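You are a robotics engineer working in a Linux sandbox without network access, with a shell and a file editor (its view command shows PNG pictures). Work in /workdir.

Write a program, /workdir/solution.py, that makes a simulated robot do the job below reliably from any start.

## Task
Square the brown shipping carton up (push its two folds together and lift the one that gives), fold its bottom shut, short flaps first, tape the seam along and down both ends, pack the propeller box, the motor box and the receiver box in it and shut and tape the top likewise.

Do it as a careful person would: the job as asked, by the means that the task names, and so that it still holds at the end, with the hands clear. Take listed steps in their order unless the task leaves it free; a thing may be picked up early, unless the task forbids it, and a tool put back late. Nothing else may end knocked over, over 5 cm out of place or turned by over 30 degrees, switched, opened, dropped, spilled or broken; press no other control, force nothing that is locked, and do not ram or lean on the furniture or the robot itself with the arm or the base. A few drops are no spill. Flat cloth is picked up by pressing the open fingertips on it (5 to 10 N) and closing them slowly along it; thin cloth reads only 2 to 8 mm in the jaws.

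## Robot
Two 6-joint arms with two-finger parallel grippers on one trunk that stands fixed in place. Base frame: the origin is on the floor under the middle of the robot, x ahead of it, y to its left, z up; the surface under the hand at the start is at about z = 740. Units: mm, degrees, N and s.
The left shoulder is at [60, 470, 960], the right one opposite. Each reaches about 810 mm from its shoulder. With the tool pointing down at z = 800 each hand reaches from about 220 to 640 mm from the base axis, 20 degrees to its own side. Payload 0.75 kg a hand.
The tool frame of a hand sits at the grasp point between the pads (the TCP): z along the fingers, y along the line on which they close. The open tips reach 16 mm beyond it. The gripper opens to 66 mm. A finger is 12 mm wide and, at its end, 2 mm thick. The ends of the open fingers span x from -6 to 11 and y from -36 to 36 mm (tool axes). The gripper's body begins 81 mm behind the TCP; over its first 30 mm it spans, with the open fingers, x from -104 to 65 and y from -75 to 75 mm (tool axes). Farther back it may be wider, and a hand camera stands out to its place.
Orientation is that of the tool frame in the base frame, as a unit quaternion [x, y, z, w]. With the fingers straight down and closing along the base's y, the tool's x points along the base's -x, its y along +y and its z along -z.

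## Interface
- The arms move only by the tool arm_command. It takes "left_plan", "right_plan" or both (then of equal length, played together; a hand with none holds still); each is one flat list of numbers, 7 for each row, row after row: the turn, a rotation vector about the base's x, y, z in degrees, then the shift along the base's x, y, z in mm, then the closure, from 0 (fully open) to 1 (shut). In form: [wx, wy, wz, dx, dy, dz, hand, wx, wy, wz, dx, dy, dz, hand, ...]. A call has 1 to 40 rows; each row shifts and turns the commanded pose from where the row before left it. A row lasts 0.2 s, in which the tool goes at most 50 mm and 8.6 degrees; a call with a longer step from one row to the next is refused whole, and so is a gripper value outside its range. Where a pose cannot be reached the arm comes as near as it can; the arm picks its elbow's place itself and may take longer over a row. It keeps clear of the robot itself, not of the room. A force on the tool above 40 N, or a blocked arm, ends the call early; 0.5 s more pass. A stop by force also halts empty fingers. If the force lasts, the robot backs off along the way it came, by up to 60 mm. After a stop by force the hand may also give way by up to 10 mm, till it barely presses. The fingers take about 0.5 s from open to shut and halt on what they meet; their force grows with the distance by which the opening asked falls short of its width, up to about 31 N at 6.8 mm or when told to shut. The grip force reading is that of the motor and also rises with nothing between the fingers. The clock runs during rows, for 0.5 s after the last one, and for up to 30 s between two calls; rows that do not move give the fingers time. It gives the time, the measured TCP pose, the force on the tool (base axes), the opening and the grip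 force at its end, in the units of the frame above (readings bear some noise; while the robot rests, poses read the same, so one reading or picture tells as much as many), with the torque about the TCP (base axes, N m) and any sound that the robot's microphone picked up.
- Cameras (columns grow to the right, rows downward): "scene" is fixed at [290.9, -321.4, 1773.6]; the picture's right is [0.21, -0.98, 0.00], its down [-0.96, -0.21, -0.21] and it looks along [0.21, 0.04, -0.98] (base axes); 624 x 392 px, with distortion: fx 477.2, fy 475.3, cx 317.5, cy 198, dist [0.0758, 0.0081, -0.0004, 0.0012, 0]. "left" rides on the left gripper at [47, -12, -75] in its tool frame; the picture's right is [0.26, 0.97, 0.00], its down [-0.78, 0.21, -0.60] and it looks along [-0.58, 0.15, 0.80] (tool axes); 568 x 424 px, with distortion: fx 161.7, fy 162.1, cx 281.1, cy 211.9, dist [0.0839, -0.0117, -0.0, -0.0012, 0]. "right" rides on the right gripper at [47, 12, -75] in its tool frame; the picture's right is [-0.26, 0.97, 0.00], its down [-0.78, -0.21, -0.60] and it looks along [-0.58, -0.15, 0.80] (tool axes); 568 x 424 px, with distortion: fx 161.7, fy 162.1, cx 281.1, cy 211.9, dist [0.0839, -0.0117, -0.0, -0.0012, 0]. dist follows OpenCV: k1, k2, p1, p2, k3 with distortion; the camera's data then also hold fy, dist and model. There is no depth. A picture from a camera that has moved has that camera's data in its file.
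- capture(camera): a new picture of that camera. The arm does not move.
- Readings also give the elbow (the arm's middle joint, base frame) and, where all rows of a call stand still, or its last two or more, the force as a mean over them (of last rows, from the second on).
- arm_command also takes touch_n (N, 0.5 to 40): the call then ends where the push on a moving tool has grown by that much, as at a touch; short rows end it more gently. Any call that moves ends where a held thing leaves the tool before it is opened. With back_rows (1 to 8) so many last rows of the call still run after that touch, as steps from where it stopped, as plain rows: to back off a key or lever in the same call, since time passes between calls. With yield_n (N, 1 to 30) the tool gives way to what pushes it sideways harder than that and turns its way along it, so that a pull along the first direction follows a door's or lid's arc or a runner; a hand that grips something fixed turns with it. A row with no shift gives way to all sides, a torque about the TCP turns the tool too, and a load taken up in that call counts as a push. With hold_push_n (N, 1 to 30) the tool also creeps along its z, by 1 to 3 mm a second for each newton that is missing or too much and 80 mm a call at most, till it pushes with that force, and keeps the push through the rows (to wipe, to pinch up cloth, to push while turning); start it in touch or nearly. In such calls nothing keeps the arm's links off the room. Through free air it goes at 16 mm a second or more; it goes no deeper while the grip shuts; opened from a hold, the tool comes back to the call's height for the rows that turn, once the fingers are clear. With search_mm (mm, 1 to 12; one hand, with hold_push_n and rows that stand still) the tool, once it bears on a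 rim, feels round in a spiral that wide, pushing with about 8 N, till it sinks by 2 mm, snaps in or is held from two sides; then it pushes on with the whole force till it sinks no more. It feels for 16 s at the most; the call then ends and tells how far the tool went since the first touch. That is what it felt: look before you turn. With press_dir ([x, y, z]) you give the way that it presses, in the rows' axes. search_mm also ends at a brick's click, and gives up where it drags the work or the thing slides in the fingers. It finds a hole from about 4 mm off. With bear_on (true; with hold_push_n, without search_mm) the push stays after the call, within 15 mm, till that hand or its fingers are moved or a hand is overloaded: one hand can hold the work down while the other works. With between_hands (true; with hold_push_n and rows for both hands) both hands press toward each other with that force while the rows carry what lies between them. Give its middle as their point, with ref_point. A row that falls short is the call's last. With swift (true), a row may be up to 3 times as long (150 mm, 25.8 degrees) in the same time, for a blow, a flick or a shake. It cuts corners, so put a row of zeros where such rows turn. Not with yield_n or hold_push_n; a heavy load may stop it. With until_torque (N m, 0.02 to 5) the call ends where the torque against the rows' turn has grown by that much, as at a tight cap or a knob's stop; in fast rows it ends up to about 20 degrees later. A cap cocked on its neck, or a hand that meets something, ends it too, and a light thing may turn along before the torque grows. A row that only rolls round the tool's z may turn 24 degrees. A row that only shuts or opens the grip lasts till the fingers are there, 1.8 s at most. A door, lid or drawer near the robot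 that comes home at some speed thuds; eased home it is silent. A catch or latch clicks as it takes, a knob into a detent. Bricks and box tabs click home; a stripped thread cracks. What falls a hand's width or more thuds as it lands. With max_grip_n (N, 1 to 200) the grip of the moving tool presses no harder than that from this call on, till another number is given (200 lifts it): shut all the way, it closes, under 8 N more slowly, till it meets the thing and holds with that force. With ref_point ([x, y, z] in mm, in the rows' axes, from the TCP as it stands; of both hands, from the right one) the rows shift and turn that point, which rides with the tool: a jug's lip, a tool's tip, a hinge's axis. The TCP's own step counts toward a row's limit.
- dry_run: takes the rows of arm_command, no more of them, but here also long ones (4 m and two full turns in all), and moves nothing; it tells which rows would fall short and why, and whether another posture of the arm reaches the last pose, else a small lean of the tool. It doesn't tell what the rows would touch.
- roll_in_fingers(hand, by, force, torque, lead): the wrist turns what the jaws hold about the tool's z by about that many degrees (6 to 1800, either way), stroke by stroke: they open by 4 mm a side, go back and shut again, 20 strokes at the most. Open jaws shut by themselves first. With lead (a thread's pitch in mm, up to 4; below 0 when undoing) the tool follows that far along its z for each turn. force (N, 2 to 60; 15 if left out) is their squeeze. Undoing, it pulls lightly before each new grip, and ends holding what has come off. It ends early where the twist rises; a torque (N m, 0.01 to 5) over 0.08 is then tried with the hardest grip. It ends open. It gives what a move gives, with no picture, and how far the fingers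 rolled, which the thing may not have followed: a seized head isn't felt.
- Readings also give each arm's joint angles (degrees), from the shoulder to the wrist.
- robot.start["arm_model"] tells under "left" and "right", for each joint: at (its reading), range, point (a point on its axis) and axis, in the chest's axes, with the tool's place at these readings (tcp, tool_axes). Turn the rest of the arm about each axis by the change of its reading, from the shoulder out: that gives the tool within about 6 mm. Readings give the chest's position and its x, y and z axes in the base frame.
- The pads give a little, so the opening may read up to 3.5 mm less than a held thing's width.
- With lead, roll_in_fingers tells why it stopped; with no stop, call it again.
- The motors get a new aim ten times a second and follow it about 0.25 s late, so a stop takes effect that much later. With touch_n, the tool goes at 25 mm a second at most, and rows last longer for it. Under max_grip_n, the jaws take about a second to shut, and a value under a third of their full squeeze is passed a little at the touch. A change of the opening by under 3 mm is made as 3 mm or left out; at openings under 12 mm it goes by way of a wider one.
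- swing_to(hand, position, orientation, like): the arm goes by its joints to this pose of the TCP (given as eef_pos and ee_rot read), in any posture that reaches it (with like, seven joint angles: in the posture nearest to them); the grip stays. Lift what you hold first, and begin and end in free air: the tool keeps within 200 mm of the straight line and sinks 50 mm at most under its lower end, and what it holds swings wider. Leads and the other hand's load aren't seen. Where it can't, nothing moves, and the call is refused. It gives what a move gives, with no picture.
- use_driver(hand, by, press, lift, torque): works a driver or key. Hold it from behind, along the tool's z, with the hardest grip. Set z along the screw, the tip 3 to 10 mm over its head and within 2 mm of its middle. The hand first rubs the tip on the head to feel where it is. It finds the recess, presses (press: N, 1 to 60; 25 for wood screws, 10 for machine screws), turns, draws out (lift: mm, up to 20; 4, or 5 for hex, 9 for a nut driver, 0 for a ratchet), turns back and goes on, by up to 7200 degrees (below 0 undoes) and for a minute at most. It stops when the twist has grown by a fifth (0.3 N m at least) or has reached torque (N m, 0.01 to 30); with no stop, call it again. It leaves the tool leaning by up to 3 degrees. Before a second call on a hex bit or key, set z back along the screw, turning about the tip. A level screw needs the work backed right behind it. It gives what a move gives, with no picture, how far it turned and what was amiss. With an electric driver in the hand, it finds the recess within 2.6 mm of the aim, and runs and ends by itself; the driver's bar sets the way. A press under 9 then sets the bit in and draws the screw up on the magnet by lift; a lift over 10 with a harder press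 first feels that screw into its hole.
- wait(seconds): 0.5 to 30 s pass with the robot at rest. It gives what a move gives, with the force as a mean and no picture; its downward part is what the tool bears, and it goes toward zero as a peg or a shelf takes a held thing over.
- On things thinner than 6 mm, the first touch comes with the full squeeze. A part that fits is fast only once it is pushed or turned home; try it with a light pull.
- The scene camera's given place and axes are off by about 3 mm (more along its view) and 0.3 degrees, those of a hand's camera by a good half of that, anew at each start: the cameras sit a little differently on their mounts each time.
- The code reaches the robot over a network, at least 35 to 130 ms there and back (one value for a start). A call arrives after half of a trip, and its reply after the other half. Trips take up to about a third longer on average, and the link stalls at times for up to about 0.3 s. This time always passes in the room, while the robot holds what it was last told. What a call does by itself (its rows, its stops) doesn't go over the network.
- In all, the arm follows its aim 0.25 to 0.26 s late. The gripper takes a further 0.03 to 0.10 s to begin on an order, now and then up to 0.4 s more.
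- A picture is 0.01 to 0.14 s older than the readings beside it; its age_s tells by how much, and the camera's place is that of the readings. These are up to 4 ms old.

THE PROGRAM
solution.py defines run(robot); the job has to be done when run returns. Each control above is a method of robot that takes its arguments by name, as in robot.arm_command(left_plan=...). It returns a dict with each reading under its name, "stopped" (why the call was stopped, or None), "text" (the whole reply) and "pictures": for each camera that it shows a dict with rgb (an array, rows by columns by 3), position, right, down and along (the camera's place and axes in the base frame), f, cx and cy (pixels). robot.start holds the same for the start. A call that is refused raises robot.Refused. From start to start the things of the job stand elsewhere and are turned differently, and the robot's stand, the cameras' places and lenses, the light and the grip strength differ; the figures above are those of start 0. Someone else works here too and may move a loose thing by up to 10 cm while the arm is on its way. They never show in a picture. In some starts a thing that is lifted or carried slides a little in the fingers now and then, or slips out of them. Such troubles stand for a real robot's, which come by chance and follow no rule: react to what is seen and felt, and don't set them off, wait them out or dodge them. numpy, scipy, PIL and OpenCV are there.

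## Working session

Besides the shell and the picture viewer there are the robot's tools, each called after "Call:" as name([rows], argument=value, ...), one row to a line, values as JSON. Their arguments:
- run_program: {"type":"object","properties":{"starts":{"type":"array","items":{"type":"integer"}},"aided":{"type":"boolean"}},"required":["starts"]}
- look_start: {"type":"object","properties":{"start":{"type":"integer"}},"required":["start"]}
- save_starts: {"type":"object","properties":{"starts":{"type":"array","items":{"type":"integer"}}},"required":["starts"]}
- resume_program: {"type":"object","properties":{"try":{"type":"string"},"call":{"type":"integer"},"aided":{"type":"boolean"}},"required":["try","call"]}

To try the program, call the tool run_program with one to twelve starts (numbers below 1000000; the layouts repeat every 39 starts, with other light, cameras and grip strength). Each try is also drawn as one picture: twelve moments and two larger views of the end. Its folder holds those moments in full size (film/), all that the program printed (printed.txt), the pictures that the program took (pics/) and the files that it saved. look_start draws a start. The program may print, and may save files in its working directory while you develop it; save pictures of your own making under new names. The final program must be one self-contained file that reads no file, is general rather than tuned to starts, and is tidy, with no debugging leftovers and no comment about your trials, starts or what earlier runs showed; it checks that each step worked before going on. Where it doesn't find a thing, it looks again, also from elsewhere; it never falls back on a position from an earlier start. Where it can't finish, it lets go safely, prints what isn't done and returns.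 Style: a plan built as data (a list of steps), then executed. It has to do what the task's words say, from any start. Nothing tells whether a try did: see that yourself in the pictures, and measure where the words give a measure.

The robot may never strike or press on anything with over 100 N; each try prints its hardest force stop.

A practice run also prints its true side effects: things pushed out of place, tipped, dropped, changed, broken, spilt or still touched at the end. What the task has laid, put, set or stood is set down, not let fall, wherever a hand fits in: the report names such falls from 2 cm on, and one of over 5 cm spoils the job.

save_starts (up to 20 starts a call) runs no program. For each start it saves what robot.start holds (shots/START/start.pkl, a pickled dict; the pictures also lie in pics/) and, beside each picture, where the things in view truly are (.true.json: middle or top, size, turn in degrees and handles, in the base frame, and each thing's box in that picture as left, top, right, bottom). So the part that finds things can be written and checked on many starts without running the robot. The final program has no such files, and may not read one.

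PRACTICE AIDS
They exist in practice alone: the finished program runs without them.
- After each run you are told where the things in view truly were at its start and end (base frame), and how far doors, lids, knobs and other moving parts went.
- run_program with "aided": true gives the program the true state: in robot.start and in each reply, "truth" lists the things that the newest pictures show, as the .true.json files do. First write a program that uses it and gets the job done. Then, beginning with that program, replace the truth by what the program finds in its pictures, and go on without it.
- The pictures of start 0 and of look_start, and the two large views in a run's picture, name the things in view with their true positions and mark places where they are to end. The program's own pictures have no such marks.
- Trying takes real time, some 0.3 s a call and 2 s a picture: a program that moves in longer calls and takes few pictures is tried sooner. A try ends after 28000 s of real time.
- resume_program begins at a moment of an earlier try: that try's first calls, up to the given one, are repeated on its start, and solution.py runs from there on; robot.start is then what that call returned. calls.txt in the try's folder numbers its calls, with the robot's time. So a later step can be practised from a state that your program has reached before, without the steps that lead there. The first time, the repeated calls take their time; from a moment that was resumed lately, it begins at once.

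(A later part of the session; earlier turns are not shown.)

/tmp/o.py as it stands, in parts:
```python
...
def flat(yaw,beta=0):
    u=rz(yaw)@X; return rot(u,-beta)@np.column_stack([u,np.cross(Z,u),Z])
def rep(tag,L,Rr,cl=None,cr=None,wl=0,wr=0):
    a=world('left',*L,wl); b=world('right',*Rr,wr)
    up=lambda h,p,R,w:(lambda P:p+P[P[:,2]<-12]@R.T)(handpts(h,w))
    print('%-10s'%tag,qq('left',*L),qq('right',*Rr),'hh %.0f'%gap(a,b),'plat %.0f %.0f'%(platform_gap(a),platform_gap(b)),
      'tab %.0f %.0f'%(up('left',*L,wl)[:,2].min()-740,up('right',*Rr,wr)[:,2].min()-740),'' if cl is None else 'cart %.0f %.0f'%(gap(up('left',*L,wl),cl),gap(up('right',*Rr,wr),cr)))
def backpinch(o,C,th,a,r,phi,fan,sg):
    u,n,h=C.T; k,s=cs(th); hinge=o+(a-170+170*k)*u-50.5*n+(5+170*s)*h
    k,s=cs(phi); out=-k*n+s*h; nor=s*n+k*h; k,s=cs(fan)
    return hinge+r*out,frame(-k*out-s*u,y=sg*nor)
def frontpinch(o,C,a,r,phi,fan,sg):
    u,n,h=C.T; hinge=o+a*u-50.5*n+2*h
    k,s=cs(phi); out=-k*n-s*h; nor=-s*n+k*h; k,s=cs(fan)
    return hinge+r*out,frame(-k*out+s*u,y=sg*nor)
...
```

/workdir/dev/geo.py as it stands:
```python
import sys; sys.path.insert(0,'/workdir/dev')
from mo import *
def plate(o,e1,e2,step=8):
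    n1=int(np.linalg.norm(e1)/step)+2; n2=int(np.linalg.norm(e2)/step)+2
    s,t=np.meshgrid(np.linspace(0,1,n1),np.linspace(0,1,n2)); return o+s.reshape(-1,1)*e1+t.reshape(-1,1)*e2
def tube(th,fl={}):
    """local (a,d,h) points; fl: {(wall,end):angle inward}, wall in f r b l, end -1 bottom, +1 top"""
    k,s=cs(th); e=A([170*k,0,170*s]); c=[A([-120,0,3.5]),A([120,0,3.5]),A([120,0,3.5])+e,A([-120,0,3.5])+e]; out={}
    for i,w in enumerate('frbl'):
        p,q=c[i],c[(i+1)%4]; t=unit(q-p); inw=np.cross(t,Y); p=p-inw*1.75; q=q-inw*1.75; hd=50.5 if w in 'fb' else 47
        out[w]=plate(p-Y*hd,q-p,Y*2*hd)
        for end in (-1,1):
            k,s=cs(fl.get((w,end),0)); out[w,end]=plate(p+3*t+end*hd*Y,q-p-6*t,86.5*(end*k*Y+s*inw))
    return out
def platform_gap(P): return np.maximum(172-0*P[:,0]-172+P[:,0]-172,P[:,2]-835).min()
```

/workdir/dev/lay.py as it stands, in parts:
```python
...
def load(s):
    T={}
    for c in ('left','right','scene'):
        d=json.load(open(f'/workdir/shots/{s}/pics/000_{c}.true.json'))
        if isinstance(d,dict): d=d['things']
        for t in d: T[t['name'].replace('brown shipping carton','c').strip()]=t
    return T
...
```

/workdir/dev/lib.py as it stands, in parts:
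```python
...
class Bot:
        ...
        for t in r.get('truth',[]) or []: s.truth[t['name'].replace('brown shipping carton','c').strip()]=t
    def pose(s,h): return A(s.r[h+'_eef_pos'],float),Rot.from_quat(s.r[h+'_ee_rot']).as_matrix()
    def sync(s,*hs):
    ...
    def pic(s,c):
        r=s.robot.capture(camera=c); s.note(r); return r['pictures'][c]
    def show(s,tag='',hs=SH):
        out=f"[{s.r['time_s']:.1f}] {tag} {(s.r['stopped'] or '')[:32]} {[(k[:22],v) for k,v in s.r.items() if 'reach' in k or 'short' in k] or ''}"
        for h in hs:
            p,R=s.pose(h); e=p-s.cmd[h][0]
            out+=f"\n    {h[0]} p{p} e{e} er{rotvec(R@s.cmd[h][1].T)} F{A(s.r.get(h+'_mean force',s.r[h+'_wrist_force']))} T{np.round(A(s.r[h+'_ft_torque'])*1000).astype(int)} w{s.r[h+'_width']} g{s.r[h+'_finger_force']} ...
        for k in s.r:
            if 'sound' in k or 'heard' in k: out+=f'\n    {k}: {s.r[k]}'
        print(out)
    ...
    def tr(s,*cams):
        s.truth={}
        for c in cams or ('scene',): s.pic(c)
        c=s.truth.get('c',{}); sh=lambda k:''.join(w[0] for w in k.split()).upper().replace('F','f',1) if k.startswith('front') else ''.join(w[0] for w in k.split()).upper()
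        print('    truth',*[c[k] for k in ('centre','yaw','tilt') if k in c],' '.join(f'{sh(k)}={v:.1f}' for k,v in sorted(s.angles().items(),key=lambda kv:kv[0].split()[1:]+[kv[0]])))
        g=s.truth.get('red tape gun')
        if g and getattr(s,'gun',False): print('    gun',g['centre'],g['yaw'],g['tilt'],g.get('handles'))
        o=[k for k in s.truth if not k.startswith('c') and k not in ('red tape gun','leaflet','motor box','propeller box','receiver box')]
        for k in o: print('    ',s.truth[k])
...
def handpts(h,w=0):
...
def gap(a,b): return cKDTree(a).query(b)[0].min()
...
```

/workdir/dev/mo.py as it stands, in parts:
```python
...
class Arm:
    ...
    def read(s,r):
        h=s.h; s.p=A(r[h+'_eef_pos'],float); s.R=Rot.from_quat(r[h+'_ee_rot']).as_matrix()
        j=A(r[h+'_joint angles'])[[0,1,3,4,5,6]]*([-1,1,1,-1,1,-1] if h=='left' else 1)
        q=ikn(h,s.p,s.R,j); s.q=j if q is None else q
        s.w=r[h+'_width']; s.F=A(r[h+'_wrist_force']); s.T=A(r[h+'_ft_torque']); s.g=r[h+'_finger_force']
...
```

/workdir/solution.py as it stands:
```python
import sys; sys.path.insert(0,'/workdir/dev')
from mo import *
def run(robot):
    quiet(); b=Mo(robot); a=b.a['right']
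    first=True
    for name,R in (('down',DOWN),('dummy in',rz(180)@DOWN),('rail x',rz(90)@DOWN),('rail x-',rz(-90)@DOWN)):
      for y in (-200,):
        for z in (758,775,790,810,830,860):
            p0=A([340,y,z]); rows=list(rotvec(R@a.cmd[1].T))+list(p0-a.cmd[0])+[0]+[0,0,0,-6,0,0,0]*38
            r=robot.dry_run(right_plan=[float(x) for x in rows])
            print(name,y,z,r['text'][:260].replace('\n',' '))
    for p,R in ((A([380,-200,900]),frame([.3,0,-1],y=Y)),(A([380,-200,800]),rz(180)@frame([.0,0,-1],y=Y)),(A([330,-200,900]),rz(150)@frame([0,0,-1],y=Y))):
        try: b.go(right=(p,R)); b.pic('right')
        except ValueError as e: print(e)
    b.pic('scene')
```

```bash
cd /workdir; cat > /tmp/o3.py <<'E'
import sys; sys.path.insert(0,'/tmp')
from o import *
HP={(h,w):handpts(h,w) for h in SH for w in (4,36)}
def W(h,p,R,w,up=False):
    P=HP[h,w]
    if up: P=P[P[:,2]<-12]
    return p+P@R.T
def stage(th,beta,yaw,cx,cy,pb,pf,ab,af,fr,fl_,show=False):
    C=flat(yaw,beta); u,n,h=C.T; k,s=cs(th); mid=85*k*u+85*s*h
    o=A([cx,cy,0])-mid; o[2]=740+137*cs(beta)[1]+2
    fl={('b',-1):-pb,('f',-1):-pf}
    L=frontpinch(o,C,af,68,pf,fl_,1); R=backpinch(o,C,th,ab,68,pb,fr,-1); wl=36 if th==2 else 4
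    T=tube(th,fl); cl=lambda skip:np.vstack([o+P[::3]@C.T for k,P in T.items() if k!=skip])
    if show: rep('open %d'%th,L,R,cl(('f',-1)),cl(('b',-1)),wl=wl,wr=4); print('     xmax %.0f'%cl(0)[:,0].max(),'o',o); return
    m=[]
    for hh,(p,Rr) in (('left',L),('right',R)):
        q=ik(hh,p,Rr); d=np.linalg.norm(p-200*Rr[:,2]-SH[hh]); m.append((590-d)/40)
        if q is not None: m.append((q[4]-10)/15)
    if min(m)<-1: return min(m)
    a=W('left',*L,wl); b=W('right',*R,4)
    m+=[(gap(a,b)-10)/25,(gap(W('left',*L,wl,1),cl(('f',-1)))-3)/13,(gap(W('right',*R,4,1),cl(('b',-1)))-3)/15,(515-cl(0)[:,0].max())/25,platform_gap(cl(0))/30]
    return min(m)+.02*np.minimum(m,2).sum()
from scipy.optimize import minimize
for ab,af,fr,fl_ in ((165,90,5,30),(165,90,0,40),(185,90,5,35)):
  print(ab,af,fr,fl_)
  for th,beta,yaw,pb,pf in ((2,45,-90,42,0),(20,55,-97,30,0),(45,72,-110,25,5),(70,90,-125,25,10)):
    f=lambda x:-stage(th,beta,x[0],x[1],x[2],pb,pf,ab,af,fr,fl_)
    x0=A([yaw,360,-130.]); r=minimize(f,x0,method='Nelder-Mead',options=dict(maxfev=70,initial_simplex=x0+np.vstack([0*x0,np.diag([-12,25,30])])))
    print('   ',r.x,round(-r.fun,2)); stage(th,beta,*r.x,pb,pf,ab,af,fr,fl_,True)
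E
time python3 /tmp/o3.py
```

```text
165 90 5 30
    [-85.9 323.1 -84.2] 1.1
open 2     [-84  32  85  63  42 -27] [ 52   5 106   1  64 -43] hh 33 plat 65 115 tab 163 221 cart 13 48
     xmax 439 o [315.    0.4 838.9]
    [-82.6 308.9 -53.1] 1.87
open 20    [-84  25  86  47  44 -19] [ 54   9  91   0  73 -44] hh 48 plat 101 148 tab 206 269 cart 31 64
     xmax 439 o [274.9  23.1 854.2]
    [-121.5  343.6 -101.3] 2.11
open 45    [-67  23  81 -18  42  70] [ 40  10  84   8  83 -19] hh 54 plat 131 182 tab 240 296 cart 33 76
     xmax 461 o [326.3 -20.2 872.3]
    [-160.   344.1  -18.2] 2.32
open 70    [-52  21  79 -32  82 116] [39 10 94 24 64 12] hh 104 plat 144 173 tab 257 254 cart 31 79
     xmax 466 o [344.2  66.8 879. ]
165 90 0 40
    [ -78.6  324.7 -111.4] 0.43
open 2     [-84  38  78  68  40 -34] [ 49   4 107  -2  67 -52] hh 28 plat 62 121 tab 157 222 cart 5 49
     xmax 464 o [305.8 -28.5 838.9]
    [ -78.9  315.  -119.2] 1.86
open 20    [-84  36  71  50  40 -21] [ 48   3  99  -3  75 -52] hh 48 plat 102 148 tab 200 271 cart 23 66
     xmax 456 o [276.2 -45.5 854.2]
    [-126.7  326.9 -140.4] 2.12
open 45    [-65  27  77 -38  43  90] [ 39   4  91   7  86 -15] hh 54 plat 132 175 tab 237 297 cart 36 80
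     xmax 445 o [317.  -58.  872.3]
    [-129.8  334.   -72.2] 1.78
open 70    [-61  25  77 -39  60  87] [ 32  26  70  24  92 -19] hh 104 plat 145 212 tab 254 255 cart 34 80
     xmax 479 o [291.3   1.3 879. ]
185 90 5 35
    [-82.3 324.6 -96.2] 0.73
open 2     [-84  34  82  66  41 -31] [ 47   1 110   2  63 -52] hh 38 plat 65 119 tab 162 221 cart 8 48
     xmax 452 o [311.1 -12.3 838.9]
    [-81.5 321.5 -85.6] 2.11
open 20    [-82  30  80  48  40 -19] [ 47   3  98   1  72 -52] hh 54 plat 102 153 tab 204 269 cart 27 57
     xmax 455 o [286.1 -10.2 854.2]
    [-133.2  329.  -121.8] 2.52
open 45    [-63  24  80 -35  48  95] [41 -2 99  8 79 -7] hh 64 plat 132 175 tab 239 296 cart 35 67
     xmax 446 o [328.5 -38.9 872.3]
    [-118.6  331.9  -79.8] 1.92
open 70    [-67  27  71 -26  55  65] [ 30  26  71  24  92 -31] hh 105 plat 144 215 tab 256 254 cart 33 72
     xmax 475 o [275.7 -16.1 879. ]
real	0m3.052s
user	0m3.148s
sys	0m0.068s
```

```bash
cd /workdir; cat runs/019_start25/solution.py; cut -c1-170 runs/019_start25/log.txt; head -8 runs/024_start25/calls.txt; python3 -c "
import json;d=json.load(open('shots/31/pics/000_scene.true.json'));d=d['things'] if isinstance(d,dict) else d
for t in d: print(t)" | cut -c1-330
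```

```text
import sys; sys.path.insert(0,'/workdir/dev')
from lib import *
cs=lambda a:(math.cos(math.radians(a)),math.sin(math.radians(a)))
def run(robot):
    quiet(); b=Bot(robot)
    u=rz(-94)@X; n=np.cross(Z,u); c=A([496,-22,0.])
    P=lambda a,d,z: c+a*u+d*n+z*Z
    k,s=cs(25)
    RR=frame(n*s-Z*k,y=-n)
    w=66; g=0
    tip=lambda p,R,w: p-R[:,2]*16-R[:,1]*w/2
    RL=frame(u*0.6+n*0.3-Z*0.74,x=[-1,0,0])
    b.move(left=(P(68,-25,880),RL,1),right=(tip(P(165,-160,880),RR,w),RR,g),tag=None)
    b.move(left=(P(68,-25,775),),right=(tip(P(170,-143,755),RR,w),),tag=None)
    b.move(left=(P(68,-25,738),),right=(tip(P(170,-140,733),RR,w),),v=3,tag=None)
    b.by('right',Z*5,v=3,tag=None)
    b.move(right=(None,None,.6),hold=3,tag=None)
    b.by('right',Z*40+n*15,v=4); b.tr('right')
    c=A([501,-24,0.]); u=rz(-92)@X; n=np.cross(Z,u)
    F=lambda a,r,f: P(a,-51-r*cs(f)[0],752+r*cs(f)[1])
    for f,r in ((30,80),(40,78),(50,72),(60,62),(65,52)):
        b.move(right=(tip(F(170,r,f),RR,27)+Z*(10 if f<55 else 4)+n*12,),v=5); b.tr('right')
    b.move(right=(F(170,66,65)+n*8,None,1),hold=3); b.tr('right','scene'); b.save()
    b.move(right=(None,None,0),hold=3); b.by('right',-n*25+Z*40); b.tr('right','scene')
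    b.wait(10); b.tr('scene')
[13.0]   
    r p[ 368.4 -190.5  792.4] e[-14.1  -6.  -14. ] er[-1.5  3.4  0.3] F[ -2.6   1.7 -13.6] T[220 -80  90] w27.3 g2.4
    truth [502.0, -24.0, 742.0] -92.0 0 BBF=-17.7 fBF=0.1 LBF=0.0 RBF=-0.0 BTF=0.0 fTF=0.1 LTF=0.0 BW=178.0 LW=2.0
[14.4]   
    r p[ 377.7 -194.2  808.9] e[-14.6  -3.7 -13.3] er[-1.3  3.4  0.2] F[ -1.7   1.6 -11.5] T[220 -60 120] w27.3 g2.0
    truth [501.0, -22.0, 742.0] -90.0 0 BBF=-27.4 fBF=0.1 LBF=0.0 RBF=-0.0 BTF=0.0 fTF=0.2 LTF=0.0 BW=178.0 LW=2.0
[15.7]   
    r p[ 387.2 -195.6  818.1] e[-14.6  -4.8 -14.2] er[-1.4  3.5  0.3] F[ -1.6   0.8 -11.6] T[220 -90 130] w27.3 g2.6
    truth [500.0, -21.0, 742.0] -89.0 0 BBF=-34.7 fBF=0.1 LBF=0.0 RBF=-0.0 BTF=-0.0 fTF=0.2 LTF=0.0 BW=178.0 LW=2.0
[16.9]   
    r p[ 400.7 -194.6  827.8] e[-14.6  -3.3  -9.6] er[-1.2  3.4  0.5] F[-7.1 -3.1 -4.9] T[120 -50  80] w27.7 g3.1
    truth [502.0, -18.0, 742.0] -87.0 0 BBF=-42.8 fBF=0.1 LBF=0.0 RBF=-0.0 BTF=-1.3 fTF=0.2 LTF=0.0 BW=178.0 LW=2.0
[18.3]   
    r p[ 414.9 -192.4  828.3] e[-15.7  -0.6  -1.6] er[-0.6  2.6  0.9] F[-12.3  -7.1   3.7] T[-270  110  -40] w27.7 g3.0
    truth [503.0, -15.0, 742.0] -85.0 0 BBF=-47.9 fBF=0.1 LBF=0.0 RBF=-0.0 BTF=-1.5 fTF=0.2 LTF=0.0 BW=178.0 LW=2.0
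[19.5]   
    r p[ 425.  -191.1  822.3] e[-14.6   1.1  -1. ] er[-0.5  2.6  1. ] F[-11.2  -6.    2.9] T[-200  150  -40] w27.7 g3.0
    truth [503.0, -15.0, 742.0] -85.0 0 BBF=-51.1 fBF=0.1 LBF=0.0 RBF=-0.0 BTF=-1.5 fTF=0.2 LTF=0.0 BW=178.0 LW=2.0
[20.9]   
    r p[ 422.7 -191.5  819.8] e[-1.5 -0.1  8. ] er[-0.3  1.1  1.4] F[-2.8  0.4 12.8] T[-380 -270  -40] w4.7 g23.1
    truth [503.0, -14.0, 742.0] -84.0 0 BBF=-54.8 fBF=0.1 LBF=0.0 RBF=0.0 BTF=-1.6 fTF=0.2 LTF=0.0 BW=178.0 LW=2.0
[22.8]   
    r p[ 421.4 -193.4  815.4] e[-2.8 -2.   3.6] er[0.4 1.6 0.4] F[-0.5  1.1  3.4] T[-200    0  -20] w65.9 g0.3
[23.8]   
    r p[ 397.  -191.8  847.4] e[-2.2 -1.3 -4.4] er[-0.2  2.   0.2] F[ 6.4  6.5 -5.6] T[ 150 -120  100] w65.9 g0.0
    truth [503.0, -14.0, 742.0] -84.0 0 BBF=-26.4 fBF=0.1 LBF=0.0 RBF=0.0 BTF=-1.6 fTF=0.2 LTF=0.0 BW=178.0 LW=2.0
    truth [502.0, -14.0, 742.0] -84.0 0 BBF=-26.4 fBF=0.1 LBF=0.0 RBF=0.0 BTF=-1.4 fTF=0.2 LTF=0.0 BW=178.0 LW=2.0
1 4.2 s arm_command
2 5.1 s arm_command
3 5.9 s arm_command
4 6.9 s arm_command
5 9.4 s arm_command
6 9.5 s capture
7 11.3 s arm_command
8 11.4 s capture
{'name': 'brown shipping carton', 'centre': [416.0, -46.0, 742.0], 'size': [240.0, 101.0, 4.0], 'yaw': -87.0, 'tilt': 0, 'foot_top_z': [740.0, 743.0]}
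{'name': 'propeller box', 'centre': [431.0, 207.0, 757.0], 'size': [140.0, 45.0, 35.0], 'yaw': -108.0, 'tilt': 0, 'foot_top_z': [740.0, 775.0], 'box': [164, 114, 225, 181]}
{'name': 'brown shipping carton inside', 'top': [371.0, -48.0, 828.0], 'size': [228.0, 158.0], 'yaw': -87.0}
{'name': 'motor box', 'centre': [327.0, 258.0, 760.0], 'size': [90.0, 48.0, 40.0], 'yaw': 94.0, 'tilt': 0, 'foot_top_z': [740.0, 780.0], 'box': [114, 151, 171, 196]}
{'name': 'receiver box', 'centre': [642.0, 177.0, 755.0], 'size': [100.0, 55.0, 30.0], 'yaw': 137.0, 'tilt': 0, 'foot_top_z': [740.0, 770.0], 'box': [239, 61, 291, 98]}
{'name': 'brown shipping carton left bottom flap', 'centre': [324.0, -15.0, 749.0], 'handles': [[291.0, -44.0, 750.0]], 'moves': 'turns', 'axis': [0.05, -1.0, 0.03], 'pivot': [367.0, -13.0, 749.0], 'now': 0.0, 'shut_open': [90.0, 0.0], 'box': [226, 211, 298, 276]}
{'name': 'brown shipping carton front bottom flap', 'centre': [322.0, -50.0, 742.0], 'handles': [[285.0, -13.0, 742.0]], 'moves': 'turns', 'axis': [-0.05, 1.0, 0.0], 'pivot': [365.0, -48.0, 742.0], 'now': 0.0, 'shut_open': [90.0, 0.0], 'box': [237, 253, 303, 308]}
{'name': 'brown shipping carton left wall', 'centre': [414.0, -11.0, 749.0], 'moves': 'turns', 'axis': [-1.0, -0.05, 0.0], 'pivot': [418.0, -96.0, 750.0], 'now': 2.0, 'shut_open': [90.0, 0.0], 'box': [229, 189, 324, 252]}
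{'name': 'brown shipping carton back bottom flap', 'centre': [330.0, -220.0, 752.0], 'handles': [[297.0, -261.0, 752.0]], 'moves': 'turns', 'axis': [0.05, -1.0, 0.0], 'pivot': [373.0, -218.0, 752.0], 'now': 0.0, 'shut_open': [90.0, 0.0], 'box': [277, 254, 405, 357]}
{'name': 'brown shipping carton left top flap', 'centre': [504.0, -6.0, 749.0], 'handles': [[539.0, -5.0, 749.0]], 'moves': 'turns', 'axis': [-0.05, 1.0, -0.03], 'pivot': [461.0, -8.0, 749.0], 'now': 0.0, 'shut_open': [90.0, 0.0], 'box': [261, 140, 344, 212]}
{'name': 'brown shipping carton back wall', 'centre': [424.0, -215.0, 752.0], 'moves': 'turns', 'axis': [-1.0, -0.05, 0.0], 'pivot': [430.0, -335.0, 750.0], 'now': 178.0, 'shut_open': [90.0, 0.0], 'box': [298, 211, 431, 318]}
{'name': 'brown shipping carton front top flap', 'centre': [510.0, -41.0, 742.0], 'handles': [[544.0, -40.0, 742.0]], 'moves': 'turns', 'axis': [0.05, -1.0, 0.0], 'pivot': [466.0, -43.0, 742.0], 'now': 0.0, 'shut_open': [90.0, 0.0], 'box': [277, 139, 347, 212]}
{'name': 'brown shipping carton back top flap', 'centre': [518.0, -211.0, 752.0], 'handles': [[552.0, -209.0, 752.0]], 'moves': 'turns', 'axis': [-0.05, 1.0, 0.0], 'pivot': [475.0, -213.0, 752.0], 'now': 0.0, 'shut_open': [90.0, 0.0], 'box': [326, 177, 450, 271]}
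```

```bash
cd /workdir; cat > dev/core.py <<'E'
import math

import cv2
import numpy as np
from scipy.spatial.transform import Rotation

A = np.array
X, Y, Z = np.eye(3)
norm = np.linalg.norm
TABLE = 740.0
HANDS = ("left", "right")


class Trouble(Exception):
    """A step did not work."""


# ---------------------------------------------------------------- geometry

def unit(v):
    return A(v, float) / norm(v)


def level(v):
    return unit(v * A([1, 1, 0]))


def cs(deg):
    return math.cos(math.radians(deg)), math.sin(math.radians(deg))


def wrap(deg, period=360):
    return (deg + period / 2) % period - period / 2


def turn(vector):
    return Rotation.from_rotvec(np.radians(vector)).as_matrix()


def rotvec(R):
    return np.degrees(Rotation.from_matrix(R).as_rotvec())


def heading(deg):
    return A([*cs(deg), 0])


def bearing(v):
    return math.degrees(math.atan2(v[1], v[0]))


def at(p, z):
    return A([p[0], p[1], z], float)


def tool(z, y):
    """Tool axes with the fingers along z, closing as nearly as possible along y."""
    z = unit(z)
    y = unit(y - z * (y @ z))
    return np.column_stack([np.cross(y, z), y, z])


def leaning(toward, lean, y):
    """Tool axes that point down, the tips swung by lean toward a level direction."""
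    k, s = cs(lean)
    return tool(s * toward - k * Z, y)


# ---------------------------------------------------------------- arms

SHOULDER = {"left": A([60, 470, 960.0]), "right": A([60, -470, 960.0])}
UPPER_ARM, FOREARM, HAND, TIP, SPAN = A([59.5, 0, 300]), 300.0, 199.8, 16.0, 66.0
LIMITS = A([[-175, -104, 2, -175, -105, -175], [175, 70, 178, 175, 126, 175]])
FRICTION = A([0.12, 0.58, 0.47, 0.22, 0.25, 0.18])
SAG = A([0, 0.7, 0.5, 0, 0, 0])


def forward(hand, q):
    upper = turn(Z * q[0]) @ turn(Y * q[1])
    fore = upper @ turn(Y * q[2])
    R = fore @ turn(Z * q[3]) @ turn(Y * q[4]) @ turn(Z * q[5])
    return SHOULDER[hand] + upper @ UPPER_ARM + FOREARM * fore[:, 2] + HAND * R[:, 2], R


def inverse(hand, p, R, near=None):
    """Joint angles for a pose (wrist bent down, or nearest to near); None if out of reach."""
    w = p - HAND * R[:, 2] - SHOULDER[hand]
    d, up = norm(w), norm(UPPER_ARM)
    if not 100 < d < up + FOREARM - 1:
        return None
    crank = math.atan2(UPPER_ARM[0], UPPER_ARM[2])
    pitch = math.atan2(norm(w[:2]), w[2]) - math.acos((up ** 2 + d * d - FOREARM ** 2) / (2 * up * d))
    elbow = math.pi - math.acos((up ** 2 + FOREARM ** 2 - d * d) / (2 * up * FOREARM))
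    arm = np.degrees([math.atan2(w[1], w[0]), pitch - crank, elbow + crank])
    M = (turn(Z * arm[0]) @ turn(Y * (arm[1] + arm[2]))).T @ R
    wrist = np.degrees([math.atan2(M[1, 2], M[0, 2]), math.acos(np.clip(M[2, 2], -1, 1)),
                        math.atan2(M[2, 1], -M[2, 0])])
    flipped = wrap(wrist * [1, -1, 1] + [180, 0, 180])
    if near is not None and abs(wrap(flipped - near[3:])).sum() < abs(wrap(wrist - near[3:])).sum():
        wrist = flipped
    return np.r_[arm, wrist]


def ease(hand, p, R):
    """Degrees by which a pose keeps clear of the joint limits and of a straight wrist."""
    q = inverse(hand, p, R)
    if q is None:
        return -99
    return min(*(q - LIMITS[0]), *(LIMITS[1] - q), q[2] - 25, q[4] - 8, 150 - abs(q[3]))


class Arm:
    """One arm: its readings, and the rows that lead it to a pose despite sag and joint friction."""

    def __init__(self, hand, reply):
        self.hand = hand
        self.read(reply)
        self.sag, self.side, self.grip = SAG.copy(), np.zeros(6), 0.0
        self.command = forward(hand, self.q - SAG)
        self.aim, self.goal = self.q, (self.p, self.R)

    def read(self, reply):
        hand = self.hand
        self.p = A(reply[hand + "_eef_pos"], float)
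        self.R = Rotation.from_quat(reply[hand + "_ee_rot"]).as_matrix()
        self.width, self.force = reply[hand + "_width"], A(reply[hand + "_wrist_force"])
        joints = A(reply[hand + "_joint angles"])[[0, 1, 3, 4, 5, 6]]
        if hand == "left":
            joints = joints * [-1, 1, 1, -1, 1, -1]
        q = inverse(hand, self.p, self.R, joints)
        self.q = joints if q is None else q

    def solve(self, p, R, near):
        q = inverse(self.hand, p, R, near)
        if q is None or (q < LIMITS[0]).any() or (q > LIMITS[1]).any():
            raise Trouble(f"the {self.hand} hand cannot reach {p.round()}")
        return q

    def line(self, q0, p, R, steps):
        """Joint angles along the straight way from q0 to a pose."""
        p0, R0 = forward(self.hand, q0)
        way = [q0]
        for t in np.arange(1, steps + 1) / steps:
            way.append(self.solve(p0 + t * (p - p0), turn(t * rotvec(R @ R0.T)) @ R0, way[-1]))
            if abs(way[-1] - way[-2]).max() > 60:
                raise Trouble(f"the {self.hand} wrist would whip round near {p.round()}")
        return way[1:]

    def row(self, q, grip):
        self.side = np.clip(self.side + (q - self.aim) / 0.08, -1, 1)
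        self.aim, self.grip = q, grip
        (p0, R0), (p, R) = self.command, forward(self.hand, q - self.sag + FRICTION * self.side)
        self.command = p, R
        return [*rotvec(R @ R0.T), *(p - p0), grip]

    def learn(self):
        """After a move through free air: take what is left of the error for sag."""
        self.sag += 0.5 * wrap(self.q - self.aim) * (abs(self.side) > 0.9)
        if abs(self.q[4]) < 15:
            self.sag[[3, 5]] = 0
        self.aim = self.q

    def halt(self):
        self.command = self.goal = self.p, self.R
        self.aim, self.side = self.q, np.zeros(6)


class Body:
    """Both arms. A waypoint is (position, axes, closure); None keeps what the one before had."""

    def __init__(self, robot):
        self.robot = robot
        self.arms = {hand: Arm(hand, robot.start) for hand in HANDS}

    def __getitem__(self, hand):
        return self.arms[hand]

    def rows(self, plans, speed, by_joints):
        count = max(map(len, plans.values()))
        state = {hand: (self[hand].aim, *self[hand].goal, self[hand].grip) for hand in plans}
        ways = {hand: [] for hand in plans}
        for i in range(count):
            targets, steps = {}, 1
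            for hand, plan in plans.items():
                q0, *old = state[hand]
                new = (*plan[min(i, len(plan) - 1)], None, None)
                p, R, grip = targets[hand] = [o if n is None else n for o, n in zip(old, new)]
                poses = [forward(hand, q0), (p, R)]
                if by_joints:
                    poses = [forward(hand, q) for q in np.linspace(q0, self[hand].solve(p, R, None), 9)]
                for (p0, R0), (p1, R1) in zip(poses, poses[1:]):
                    need = max(norm(p1 - p0) / speed, norm(rotvec(R1 @ R0.T)) / min(6.5, 1.5 + speed / 4))
                    steps = max(steps, math.ceil(need * (len(poses) - 1) - 1e-3))
            for hand, (p, R, grip) in targets.items():
                arm, q0 = self[hand], state[hand][0]
                way = np.linspace(q0, arm.solve(p, R, None), steps + 1)[1:] if by_joints else arm.line(q0, p, R, steps)
                ways[hand] += [(q, grip) for q in way]
                state[hand] = way[-1], p, R, grip
        for hand in plans:
            self[hand].goal = state[hand][1:3]
        return {hand: [self[hand].row(*step) for step in way] for hand, way in ways.items()}

    def move(self, speed=36, hold=0, by_joints=False, free=False, **plans):
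        """Play waypoints at speed mm a row. Returns False if the robot stopped short."""
        rows = self.rows({h: p if isinstance(p, list) else [p] for h, p in plans.items()}, speed, by_joints)
        for hand in rows:
            rows[hand] += [[0] * 6 + [self[hand].grip]] * hold
        for first in range(0, len(rows[hand]), 40):
            reply = self.robot.arm_command(
                **{h + "_plan": [float(v) for row in r[first:first + 40] for v in row] for h, r in rows.items()})
            if reply["stopped"]:
                break
        for hand, arm in self.arms.items():
            arm.read(reply)
            if hand in rows and reply["stopped"]:
                arm.halt()
            elif hand in rows and free:
                arm.learn()
        self.log(reply, plans)
        return not reply["stopped"]

    def log(self, reply, plans): pass

    def go(self, within=2.5, **how):
        """Move through free air and make up for what is left of the error."""
        if not self.move(free=True, **how):
            raise Trouble("a hand met something on its way")
        for _ in range(2):
            off = {h: (None,) for h in HANDS if h in how and norm(self[h].p - self[h].goal[0]) > within}
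            if off:
                self.move(speed=3, free=True, **off)

    def shift(self, hand, by, grip=None):
        """The waypoint that lies by a step from the hand's last one."""
        return self[hand].goal[0] + by, None, grip
E
cat > dev/rig.py <<'E'
"""dev harness: logging, truth, resume, fake robot"""
import sys, os, pickle, traceback, time; sys.path.insert(0,'/workdir/dev')
import core
from core import *
import lib
np.set_printoptions(precision=1, suppress=True, linewidth=170)
def log(self,reply,plans):
    out=f"[{self.robot.n} {reply['time_s']:.0f}s] {(reply['stopped'] or '')[:60]}{[(k[:22],v) for k,v in reply.items() if 'reach' in k or 'short' in k or 'sound' in k or 'heard' in k] or ''}"
    for h in plans:
        a=self[h]; i=lambda v:' '.join('%.0f'%x for x in v)
        out+=f" {h[0].upper()} p[{i(a.p)}] e[{i(a.p-a.goal[0])}] r[{i(rotvec(a.R@a.goal[1].T))}] F[{i(a.force)}] w{a.width:.0f}"
    print(out.replace('-0 ','0 ').replace('-0]','0]'))
Body.log=log
class Count:
    def __init__(s,robot,n=0): s.r=robot; s.n=n; s.start=robot.start; s.Refused=robot.Refused; s.truth={}; s.note(s.start)
    def note(s,r):
        for t in r.get('truth',[]) or []: s.truth[t['name'].replace('brown shipping carton','c').strip()]=t
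    def __getattr__(s,k):
        if k.startswith('__'): raise AttributeError(k)
        def f(**kw):
            s.n+=1; r=getattr(s.r,k)(**kw); s.note(r); return r
        return f
    def __reduce__(s): return (int,(s.n,))
    def tr(s,*cams):
        if isinstance(s.r,Fake): return s.truth
        s.truth={}
        for c in cams or ('scene',): s.capture(camera=c)
        c=s.truth.get('c',{}); sh=lambda k:''.join(w[0] for w in k.split()).upper().replace('F','f',1) if k.startswith('front') else ''.join(w[0] for w in k.split()).upper()
        an={k[2:]:t['now'] for k,t in s.truth.items() if 'now' in t}
        print('    truth',*[c[k] for k in ('centre','yaw','tilt') if k in c],' '.join(f'{sh(k)}={v:.0f}' for k,v in sorted(an.items(),key=lambda kv:kv[0].split()[1:]+[kv[0]]) if abs(v)>1.5))
        for k in s.truth:
            if not k.startswith('c') and k not in ('red tape gun','leaflet','motor box','propeller box','receiver box'): print('    ',s.truth[k])
        return s.truth
class Fake:
    Refused=ValueError
    def __init__(s,start):
        s.start=pickle.load(open(f'/workdir/shots/{start}/start.pkl','rb')); s.t=0
        import lay; s.start['truth']=list(lay.load(start).values())
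        s.q={h:Arm(h,s.start).q for h in HANDS}; s.cmd={h:forward(h,s.q[h]-SAG) for h in HANDS}; s.w={h:66 for h in HANDS}; s.clear=None
        s.HP={h:{} for h in HANDS}
    def pts(s,h):
        w=int(s.w[h]/11+.5)*11
        if w not in s.HP[h]: s.HP[h][w]=lib.handpts(h,w)
        p,R=forward(h,s.q[h]); P=s.HP[h][w]; return p+P@R.T,P[:,2]<-12
    def reply(s):
        r={'stopped':None,'time_s':s.t,'pictures':{}}
        for h in HANDS:
            p,R=forward(h,s.q[h]); j=s.q[h]*([-1,1,1,-1,1,-1] if h=='left' else 1)
            r.update({h+'_eef_pos':p,h+'_ee_rot':Rotation.from_matrix(R).as_quat(),h+'_width':max(s.w[h],3.),h+'_wrist_force':[0,0,0],h+'_joint angles':np.insert(j,2,0)})
        return r
    def arm_command(s,**kw):
        pl={h:A(kw[h+'_plan']).reshape(-1,7) for h in HANDS if h+'_plan' in kw}; m=[999]*4; q6={h:999 for h in pl}
        for i in range(len(next(iter(pl.values())))):
            for h,P in pl.items():
                r=P[i]; assert norm(r[:3])<8.6 and norm(r[3:6])<50,r
                p,R=s.cmd[h]; s.cmd[h]=(p+r[3:6],turn(r[:3])@R); q=inverse(h,*s.cmd[h],s.q[h]); assert q is not None
                q=q+SAG; d=q-s.q[h]; s.q[h]=s.q[h]+np.sign(d)*np.maximum(abs(d)-FRICTION,0); s.w[h]=66*(1-r[6]); q6[h]=min(q6[h],abs(q[4]))
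            (a,ua),(b,ub)=s.pts('left'),s.pts('right'); both=np.vstack([a[ua],b[ub]])
            c=[lib.gap(a,b),np.maximum(both[:,0]-172,both[:,2]-835).min(),both[:,2].min()-740,999 if s.clear is None else lib.gap(both,s.clear)]
            m=np.minimum(m,c); s.t+=.2
        s.t+=.6
        print('        hh %.0f plat %.0f tab %.0f thing %.0f'%tuple(m),*[f'{h[0]}{s.q[h].round().astype(int)} q6>{q6[h]:.0f}' for h in pl])
        return s.reply()
    def capture(s,camera): return s.reply()
    def wait(s,seconds): s.t+=seconds; return s.reply()
def play(robot,Job,steps,state=None):
    """steps: list of (name, args...)"""
    if not isinstance(robot,Fake): sys.stdout=open('log.txt','w',buffering=1)
    if state:
        job=pickle.load(open('/workdir/runs/'+state,'rb')); rb=Count(robot,job.robot); job.robot=job.body.robot=rb
    else: rb=Count(robot); job=Job(rb)
    for st in steps:
        st=st if isinstance(st,tuple) else (st,); name=st[0] if isinstance(st[0],str) else st[0].__name__
        print('==',name,*st[1:])
        try: getattr(job,st[0])(*st[1:]) if isinstance(st[0],str) else st[0](job,*st[1:])
        except Exception: print(traceback.format_exc()[-700:]); break
        if not isinstance(robot,Fake): pickle.dump(job,open(f'{rb.n}.pkl','wb')); print('   saved',rb.n)
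    return job
E
cat > dev/job.py <<'E'
import sys; sys.path.insert(0,'/workdir/dev')
from core import *

LONG, SHORT, FLAP, BOARD = 240.0, 170.0, 86.5, 3.5
HINGE_LONG, HINGE_SHORT = 50.5, 47.0


def carton_axes(yaw, rise=0):
    """Columns: along the front wall, bottom to top, front to back. rise lifts the bottom end."""
    u = heading(yaw)
    return turn(-rise * u) @ np.column_stack([u, np.cross(Z, u), Z])


def flap_grip(hinge, axes, outward, bend, fan, reach):
    """Pose for pinching a long bottom flap; outward is +1 for the back one and -1 for the front one."""
    u, n, h = axes.T
    k, s = cs(bend)
    along, normal = -k * n + outward * s * h, s * n + outward * k * h
    k, s = cs(fan)
    return hinge + reach * along, tool(-k * along - outward * s * u, -normal)


class Job:
    BACK_AT, FRONT_AT, BACK_FAN, FRONT_FAN, REACH = 175, 88, 6, 28, 78

    def __init__(self, robot):
        self.robot, self.body = robot, Body(robot)

    def see_blank(self):
        c = self.robot.tr()['c']
        return at(c['centre'], TABLE), c['yaw']

    def opening_grips(self, middle, yaw, rise, angle, back_bend, front_bend):
        axes = carton_axes(yaw, rise)
        u, n, h = axes.T
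        k, s = cs(angle)
        across = SHORT * (k * u + s * h)
        origin = at(middle - across / 2, TABLE + 2 + (HINGE_LONG + FLAP) * cs(rise)[1])
        hinge = origin - HINGE_LONG * n
        return (flap_grip(hinge + self.FRONT_AT * u + 2 * h, axes, -1, front_bend, self.FRONT_FAN, self.REACH),
                flap_grip(hinge + (self.BACK_AT - SHORT) * u + across + 5 * h, axes, 1, back_bend, self.BACK_FAN, self.REACH))

    def catch_flap(self):
        body = self.body
        origin, yaw = self.see_blank()
        axes = carton_axes(yaw)
        u, n, _ = axes.T
        spot = origin + 100 * u + 25 * n + 13 * Z
        toward = level(spot - SHOULDER["left"] - 120 * X)
        hold = leaning(toward, 46, np.cross(Z, toward))
        spot -= TIP * hold[:, 2]
        hinge = origin + self.BACK_AT * u - HINGE_LONG * n + 11 * Z
        R = flap_grip(hinge, axes, 1, 74, self.BACK_FAN, 0)[1]
        near_tip = TIP * R[:, 2] + SPAN / 2 * R[:, 1]
        start = at(hinge - (FLAP + 9) * n, TABLE) - near_tip
        body.go(left=(spot + 90 * Z, hold, 0), right=(start + 110 * Z, R, 0), by_joints=True, within=9)
        body.go(left=(spot + 12 * Z,), right=(start + 12 * Z,))
        body.move(left=(spot - 16 * Z,), right=(start - 7 * Z,), speed=4)
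        start[2] = body["right"].p[2] + 2
        body.move(right=[(start,), (start + 10 * n,)], speed=4)
        self.robot.tr('right')
        for bend, depth in ((10, 8), (25, 10), (40, 12), (55, 16), (66, 20)):
            k, s = cs(bend)
            edge = hinge + FLAP * (s * Z - k * n)
            body.move(right=(edge + depth * R[:, 2] - near_tip + 3 * n,), speed=9)
            self.robot.tr('right')
        p, R = flap_grip(hinge, axes, 1, 68, self.BACK_FAN, self.REACH)
        body.move(right=(p, R, 1), speed=9, hold=2)
        self.robot.tr('right', 'scene')

    def pull_open(self):
        body = self.body
        body.move(left=body.shift("left", 70 * Z - 60 * body["left"].R[:, 2]))
        (p, R), back = self.opening_grips(A([345, -85, 0]), -88, 45, 2, 42, 0)
        body.go(left=(p - 150 * R[:, 2], R, 0.45), by_joints=True, within=9)
        body.go(right=back, speed=20)
        body.go(left=(p - 55 * R[:, 2], R, 0.45))
        self.robot.tr('left', 'right', 'scene')
        body.go(left=(p,), speed=12)
        self.robot.tr('left')
        body.move(left=(None, None, 1), hold=3)
        self.robot.tr('left')
        for stage in (((338, -82), -92, 50, 10, 35, 0), ((335, -80), -97, 55, 20, 30, 0), ((335, -80), -105, 64, 33, 27, 3), ((335, -80), -112, 72, 45, 25, 5), ((338, -75), -119, 82, 58, 22, 8),
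                      ((340, -70), -125, 90, 70, 20, 10)):
            front, back = self.opening_grips(at(stage[0], 0), *stage[1:])
            body.move(left=front, right=back, speed=12)
            self.robot.tr()
E
cat > /tmp/f.py <<'E'
import sys; sys.path.insert(0,'/workdir/dev')
from rig import *; from job import *
play(Fake(31),Job,sys.argv[1:])
E
python3 /tmp/f.py catch_flap pull_open | cut -c1-170 | grep -v '^\['
```

```text
== catch_flap
        hh 38 plat 64 tab 113 thing 999 l[-55  57  49 -16  30  22] q6>30 r[ 48   1 130 -12  35 -36] q6>34
        hh 62 plat 29 tab 34 thing 999 l[-55  65  48 -21  23  27] q6>23 r[ 48  17 134 -28  15 -20] q6>15
        hh 62 plat 29 tab 7 thing 999 l[-55  69  46 -23  21  29] q6>21 r[ 48  21 134 -36  12 -11] q6>12
        hh 56 plat 29 tab 7 thing 999 r[ 47  21 132 -32  13 -17] q6>13
        hh 59 plat 41 tab 7 thing 999 r[ 46  17 131 -23  17 -27] q6>14
        hh 70 plat 47 tab 7 thing 999 r[ 46  14 130 -18  21 -33] q6>19
        hh 67 plat 56 tab 7 thing 999 r[ 44  13 127 -14  25 -38] q6>23
        hh 61 plat 71 tab 7 thing 999 r[ 42  13 124 -11  28 -43] q6>26
        hh 56 plat 90 tab 7 thing 999 r[ 40  14 121 -10  29 -45] q6>29
        hh 64 plat 60 tab 7 thing 999 r[ 46  12 130 -30  21 -22] q6>21
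== pull_open
        hh 43 plat 60 tab 34 thing 999 l[-55  46  68 -24  22  31] q6>20
        hh 29 plat 60 tab 88 thing 999 l[-94  12  96  55  55 -21] q6>24
        hh 119 plat 66 tab 106 thing 999 r[ 48   4 104   2  65 -45] q6>26
        hh 76 plat 111 tab 206 thing 999 l[-86  23  90  59  46 -22] q6>45
        hh 42 plat 77 tab 172 thing 999 l[-82  31  85  60  41 -21] q6>41
        hh 42 plat 80 tab 175 thing 999 l[-82  31  85  60  41 -21] q6>41
        hh 43 plat 88 tab 183 thing 999 l[-81  26  87  50  37 -11] q6>37 r[ 50   3 102   0  68 -38] q6>66
        hh 49 plat 111 tab 206 thing 999 l[-78  23  89  36  34   4] q6>34 r[ 51   3  96  -1  73 -32] q6>70
        hh 52 plat 127 tab 222 thing 999 l[-75  20  88  14  35  29] q6>33 r[ 46   8  85   4  82 -29] q6>76
        hh 53 plat 146 tab 241 thing 999 l[-72  19  84  -4  41  48] q6>37 r[ 41  13  79   9  87 -27] q6>84
        hh 66 plat 160 tab 255 thing 999 l[-68  22  77 -15  53  61] q6>45 r[ 36  18  74  15  89 -24] q6>87
        hh 86 plat 170 tab 265 thing 999 l[-66  26  68 -21  64  68] q6>57 r[ 33  23  72  21  88 -23] q6>87
```

```bash
cd /workdir; sed -i 's/spot = origin + 100 \* u + 25 \* n/spot = origin + 90 * u + 20 * n/' dev/job.py; cat > solution.py <<'E'
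import sys; sys.path.insert(0,'/workdir/dev')
from rig import *; from job import *
def run(robot):
    play(robot,Job,['catch_flap','pull_open'])
E
```

```text
(no output)
```

Call:
run_program(starts=[31], aided=true)

```text
start 31: the program ran to its end; ended at 42 s after 48 calls; force stops 1, the hardest at 48 N; side effects: none; picture: runs/031_start31/film.png
truly, at the start (base frame, mm): brown shipping carton middle [416.0, -46.0, 742.0], turned -87.0 degrees; propeller box middle [431.0, 207.0, 757.0], turned -108.0 degrees; brown shipping carton inside top [371.0, -48.0, 828.0], turned -87.0 degrees; motor box middle [327.0, 258.0, 760.0], turned 94.0 degrees; receiver box middle [642.0, 177.0, 755.0], turned 137.0 degrees; brown shipping carton left bottom flap middle [324.0, -15.0, 749.0], turned to 0.0 degrees (shut 90.0, open 0.0); brown shipping carton front bottom flap middle [322.0, -50.0, 742.0], turned to 0.0 degrees (shut 90.0, open 0.0); brown shipping carton left wall middle [414.0, -11.0, 749.0], turned to 2.0 degrees (shut 90.0, open 0.0); brown shipping carton back bottom flap middle [330.0, -220.0, 752.0], turned to 0.0 degrees (shut 90.0, open 0.0); brown shipping carton left top flap middle [504.0, -6.0, 749.0], turned to 0.0 degrees (shut 90.0, open 0.0); brown shipping carton back wall middle [424.0, -215.0, 752.0], turned to 178.0 degrees (shut 90.0, open 0.0); brown shipping carton front top flap middle [510.0, -41.0, 742.0], turned to 0.0 degrees (shut 90.0, open 0.0); brown shipping carton back top flap middle [518.0, -211.0, 752.0], turned to 0.0 degrees (shut 90.0, open 0.0)
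truly, at the end (base frame, mm): propeller box middle [431.0, 207.0, 757.0], turned -108.0 degrees; brown shipping carton inside top [375.0, -51.0, 828.0], turned -86.0 degrees; motor box middle [327.0, 258.0, 760.0], turned 94.0 degrees; receiver box middle [642.0, 177.0, 755.0], turned 137.0 degrees; brown shipping carton back wall middle [431.0, -218.0, 752.0], turned to 178.0 degrees (shut 90.0, open 0.0); brown shipping carton back bottom flap middle [337.0, -224.0, 752.0], turned to -0.9 degrees (shut 90.0, open 0.0); brown shipping carton back top flap middle [524.0, -212.0, 752.0], turned to 0.0 degrees (shut 90.0, open 0.0); brown shipping carton left bottom flap middle [327.0, -19.0, 749.0], turned to 0.0 degrees (shut 90.0, open 0.0); brown shipping carton front bottom flap middle [326.0, -55.0, 742.0], turned to 0.0 degrees (shut 90.0, open 0.0); brown shipping carton left wall middle [417.0, -13.0, 749.0], turned to 2.0 degrees (shut 90.0, open 0.0); brown shipping carton front top flap middle [513.0, -42.0, 742.0], turned to 0.2 degrees (shut 90.0, open 0.0); brown shipping carton left top flap middle [507.0, -7.0, 749.0], turned to 0.0 degrees (shut 90.0, open 0.0); red tape gun middle [443.0, -466.0, 769.0], turned 22.0 degrees; leaflet middle [783.0, -198.0, 873.0], turned -93.0 degrees
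truly, parts that move: brown shipping carton left bottom flap turns from 90 (shut) to 0 (open) degrees: 0 at the start, 0 to 0 on the way, 0 at the end; brown shipping carton front bottom flap turns from 90 (shut) to 0 (open) degrees: 0 at the start, 0 to 0 on the way, 0 at the end; brown shipping carton left wall turns from 90 (shut) to 0 (open) degrees: 2 at the start, 2 to 2 on the way, 2 at the end; brown shipping carton back bottom flap turns from 90 (shut) to 0 (open) degrees: 0 at the start, -0.9 to 0 on the way, -0.9 at the end; brown shipping carton left top flap turns from 90 (shut) to 0 (open) degrees: 0 at the start, 0 to 0 on the way, 0 at the end; brown shipping carton back wall turns from 90 (shut) to 0 (open) degrees: 178 at the start, 178 to 178 on the way, 178 at the end; brown shipping carton front top flap turns from 90 (shut) to 0 (open) degrees: 0 at the start, 0 to 0.2 on the way, 0.2 at the end; brown shipping carton back top flap turns from 90 (shut) to 0 (open) degrees: 0 at the start, 0 to 0 on the way, 0 at the end
```

```bash
cd /workdir; dev/L
```

```text
/workdir/runs/031_start31
== catch_flap
    truth [416.0, -46.0, 742.0] -87.0 0 BW=178 LW=2
[2 4s]  L p[434 -124 850] e[-2 0 -5] r[1 0 0] F[-8 12 3] w66 R p[306 -228 875] e[0 1 1] r[0 0 0] F[5 7 -3] w66
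[3 5s]  L p[436 -124 775] e[0 0 -1] r[0 0 0] F[-7 9 5] w66 R p[307 -228 775] e[0 0 -1] r[0 0 0] F[1 2 4] w66
[4 7s] stopped in row 7 (right hand): the force on the tool passed  L p[442 -133 771] e[0 0 0] r[0 0 0] F[9 -10 -2] w66 R p[307 -230 767] e[0 0 0] r[0 0 0] F[-3 -1 9] w66
[5 9s]  R p[320 -226 774] e[4 2 5] r[1 -1 -1] F[-5 -5 3] w66
    truth [417.0, -48.0, 742.0] -87.0 0 BW=178 LW=2
[7 10s]  R p[326 -225 786] e[4 2 4] r[1 0 -1] F[0 -1 -7] w66
    truth [419.0, -48.0, 742.0] -86.0 0 BW=178 LW=2
[9 11s]  R p[333 -224 806] e[3 3 4] r[1 0 0] F[0 -1 -6] w66
    truth [419.0, -48.0, 742.0] -86.0 0 BW=178 LW=2
[11 12s]  R p[346 -223 824] e[3 2 4] r[1 0 0] F[-1 0 -7] w66
    truth [419.0, -48.0, 742.0] -86.0 0 BW=178 LW=2
[13 14s]  R p[363 -222 836] e[3 3 5] r[1 -1 -1] F[-5 -5 0] w66
    truth [419.0, -48.0, 742.0] -86.0 0 BW=178 LW=2
[15 15s]  R p[378 -220 840] e[3 3 5] r[1 -1 -1] F[-6 -6 1] w66
    truth [419.0, -48.0, 742.0] -86.0 0 BW=178 LW=2
[17 17s]  R p[349 -222 827] e[3 3 4] r[1 0 0] F[7 6 -3] w0
    truth [419.0, -48.0, 742.0] -86.0 0 BW=178 LW=2
   saved 19
== pull_open
[20 18s]  L p[426 -96 891] e[2 -4 10] r[-1 -1 0] F[8 -10 -4] w66
[21 21s]  L p[157 -27 1038] e[0 -2 13] r[0 0 -1] F[0 -11 0] w36
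[22 23s]  L p[160 -23 1034] e[2 1 9] r[0 0 0] F[1 -1 3] w36
[23 24s]  L p[159 -25 1030] e[1 -1 5] r[0 0 -1] F[-1 0 4] w36
[24 26s]  R p[317 -174 964] e[3 2 4] r[0 0 0] F[-6 -7 -2] w0
[25 28s]  R p[316 -174 962] e[2 2 1] r[0 0 0] F[6 5 2] w0
[26 28s]  R p[315 -176 961] e[1 0 0] r[0 0 0] F[7 9 0] w0
[27 30s]  L p[219 -69 967] e[0 -2 1] r[0 0 0] F[-1 8 1] w36
[28 30s]  L p[219 -67 965] e[1 0 0] r[0 0 0] F[1 -8 -2] w36
    truth BW=178 LW=2
[32 32s]  L p[251 -90 931] e[-2 2 0] r[0 0 0] F[-2 9 2] w36
[33 33s]  L p[252 -90 932] e[-2 1 1] r[0 0 0] F[-1 10 1] w36
    truth BW=178 LW=2
[35 34s]  L p[254 -91 932] e[0 0 1] r[0 0 0] F[-2 6 2] w0
    truth BW=178 LW=2
[37 36s]  L p[245 -82 941] e[-1 1 -5] r[1 0 0] F[0 -12 -3] w0 R p[311 -170 984] e[0 0 -1] r[0 0 0] F[0 0 -6] w0
    truth BW=178 LW=2
[39 37s]  L p[239 -76 953] e[0 0 -8] r[1 1 1] F[1 -12 -2] w0 R p[318 -164 1010] e[1 -1 1] r[0 0 0] F[-6 -7 -4] w0
    truth BW=178 LW=2
[41 38s]  L p[235 -71 973] e[1 0 -6] r[1 1 1] F[0 -3 -4] w0 R p[340 -161 1032] e[0 -1 0] r[0 0 0] F[-7 -7 -4] w0
    truth BW=178 LW=2
[43 39s]  L p[230 -69 990] e[0 -1 -2] r[1 1 1] F[-2 9 -2] w0 R p[364 -161 1036] e[1 0 0] r[0 0 0] F[-9 -7 -4] w0
    truth BW=178 LW=2
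[45 41s]  L p[231 -65 1000] e[0 0 -3] r[2 1 1] F[-4 10 -3] w0 R p[392 -161 1024] e[1 0 0] r[0 0 0] F[-10 -7 -4] w0
    truth BW=178 LW=2
[47 42s]  L p[231 -66 1003] e[-1 0 -3] r[2 1 1] F[-6 10 -4] w0 R p[414 -161 1003] e[2 1 0] r[0 0 0] F[-10 -6 -4] w0
    truth BW=178 LW=2
   saved 48
```

```bash
cd /workdir; ls runs/031_start31/pics | head -20; cat dev/mont.py; python3 dev/mont.py a 2 1 runs/031_start31/pics/*1_scene.png runs/031_start31/pics/00[234]_right.png 2>&1 | tail -3; ls v | head -30
```

```text
000_left.json
000_left.png
000_right.json
000_right.png
000_scene.json
000_scene.png
001_scene.json
001_scene.png
007_right.json
007_right.png
009_right.json
009_right.png
012_right.json
012_right.png
014_right.json
014_right.png
016_right.json
016_right.png
018_right.json
018_right.png
import sys,cv2,numpy as np,glob
# mont.py out cols scale files...
out,cols,sc=sys.argv[1],int(sys.argv[2]),float(sys.argv[3]); fs=sys.argv[4:]
ims=[]
for f in fs:
    im=cv2.imread(f); c=np.zeros((424,624,3),np.uint8); im=im[:424,:624]; c[:im.shape[0],:im.shape[1]]=im
    c=cv2.resize(c,None,fx=sc,fy=sc,interpolation=cv2.INTER_CUBIC if sc>1 else cv2.INTER_AREA)
    cv2.putText(c,f.split('/')[-1][:-4],(4,16),0,0.55,(0,255,255),2); ims.append(c)
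while len(ims)%cols: ims.append(ims[0]*0)
cv2.imwrite(out,np.vstack([np.hstack(ims[i:i+cols]) for i in range(0,len(ims),cols)]))
    im=cv2.imread(f); c=np.zeros((424,624,3),np.uint8); im=im[:424,:624]; c[:im.shape[0],:im.shape[1]]=im
                                                           ~~^^^^^^^^^^^
TypeError: 'NoneType' object is not subscriptable
a.png
b.png
m0.png
m1.png
m2.png
m3.png
m4.png
s0.png
s1.png
s14.png
s2.png
s21.png
s27.png
s29.png
s3.png
s31.png
s32.png
s4.png
s5.png
```

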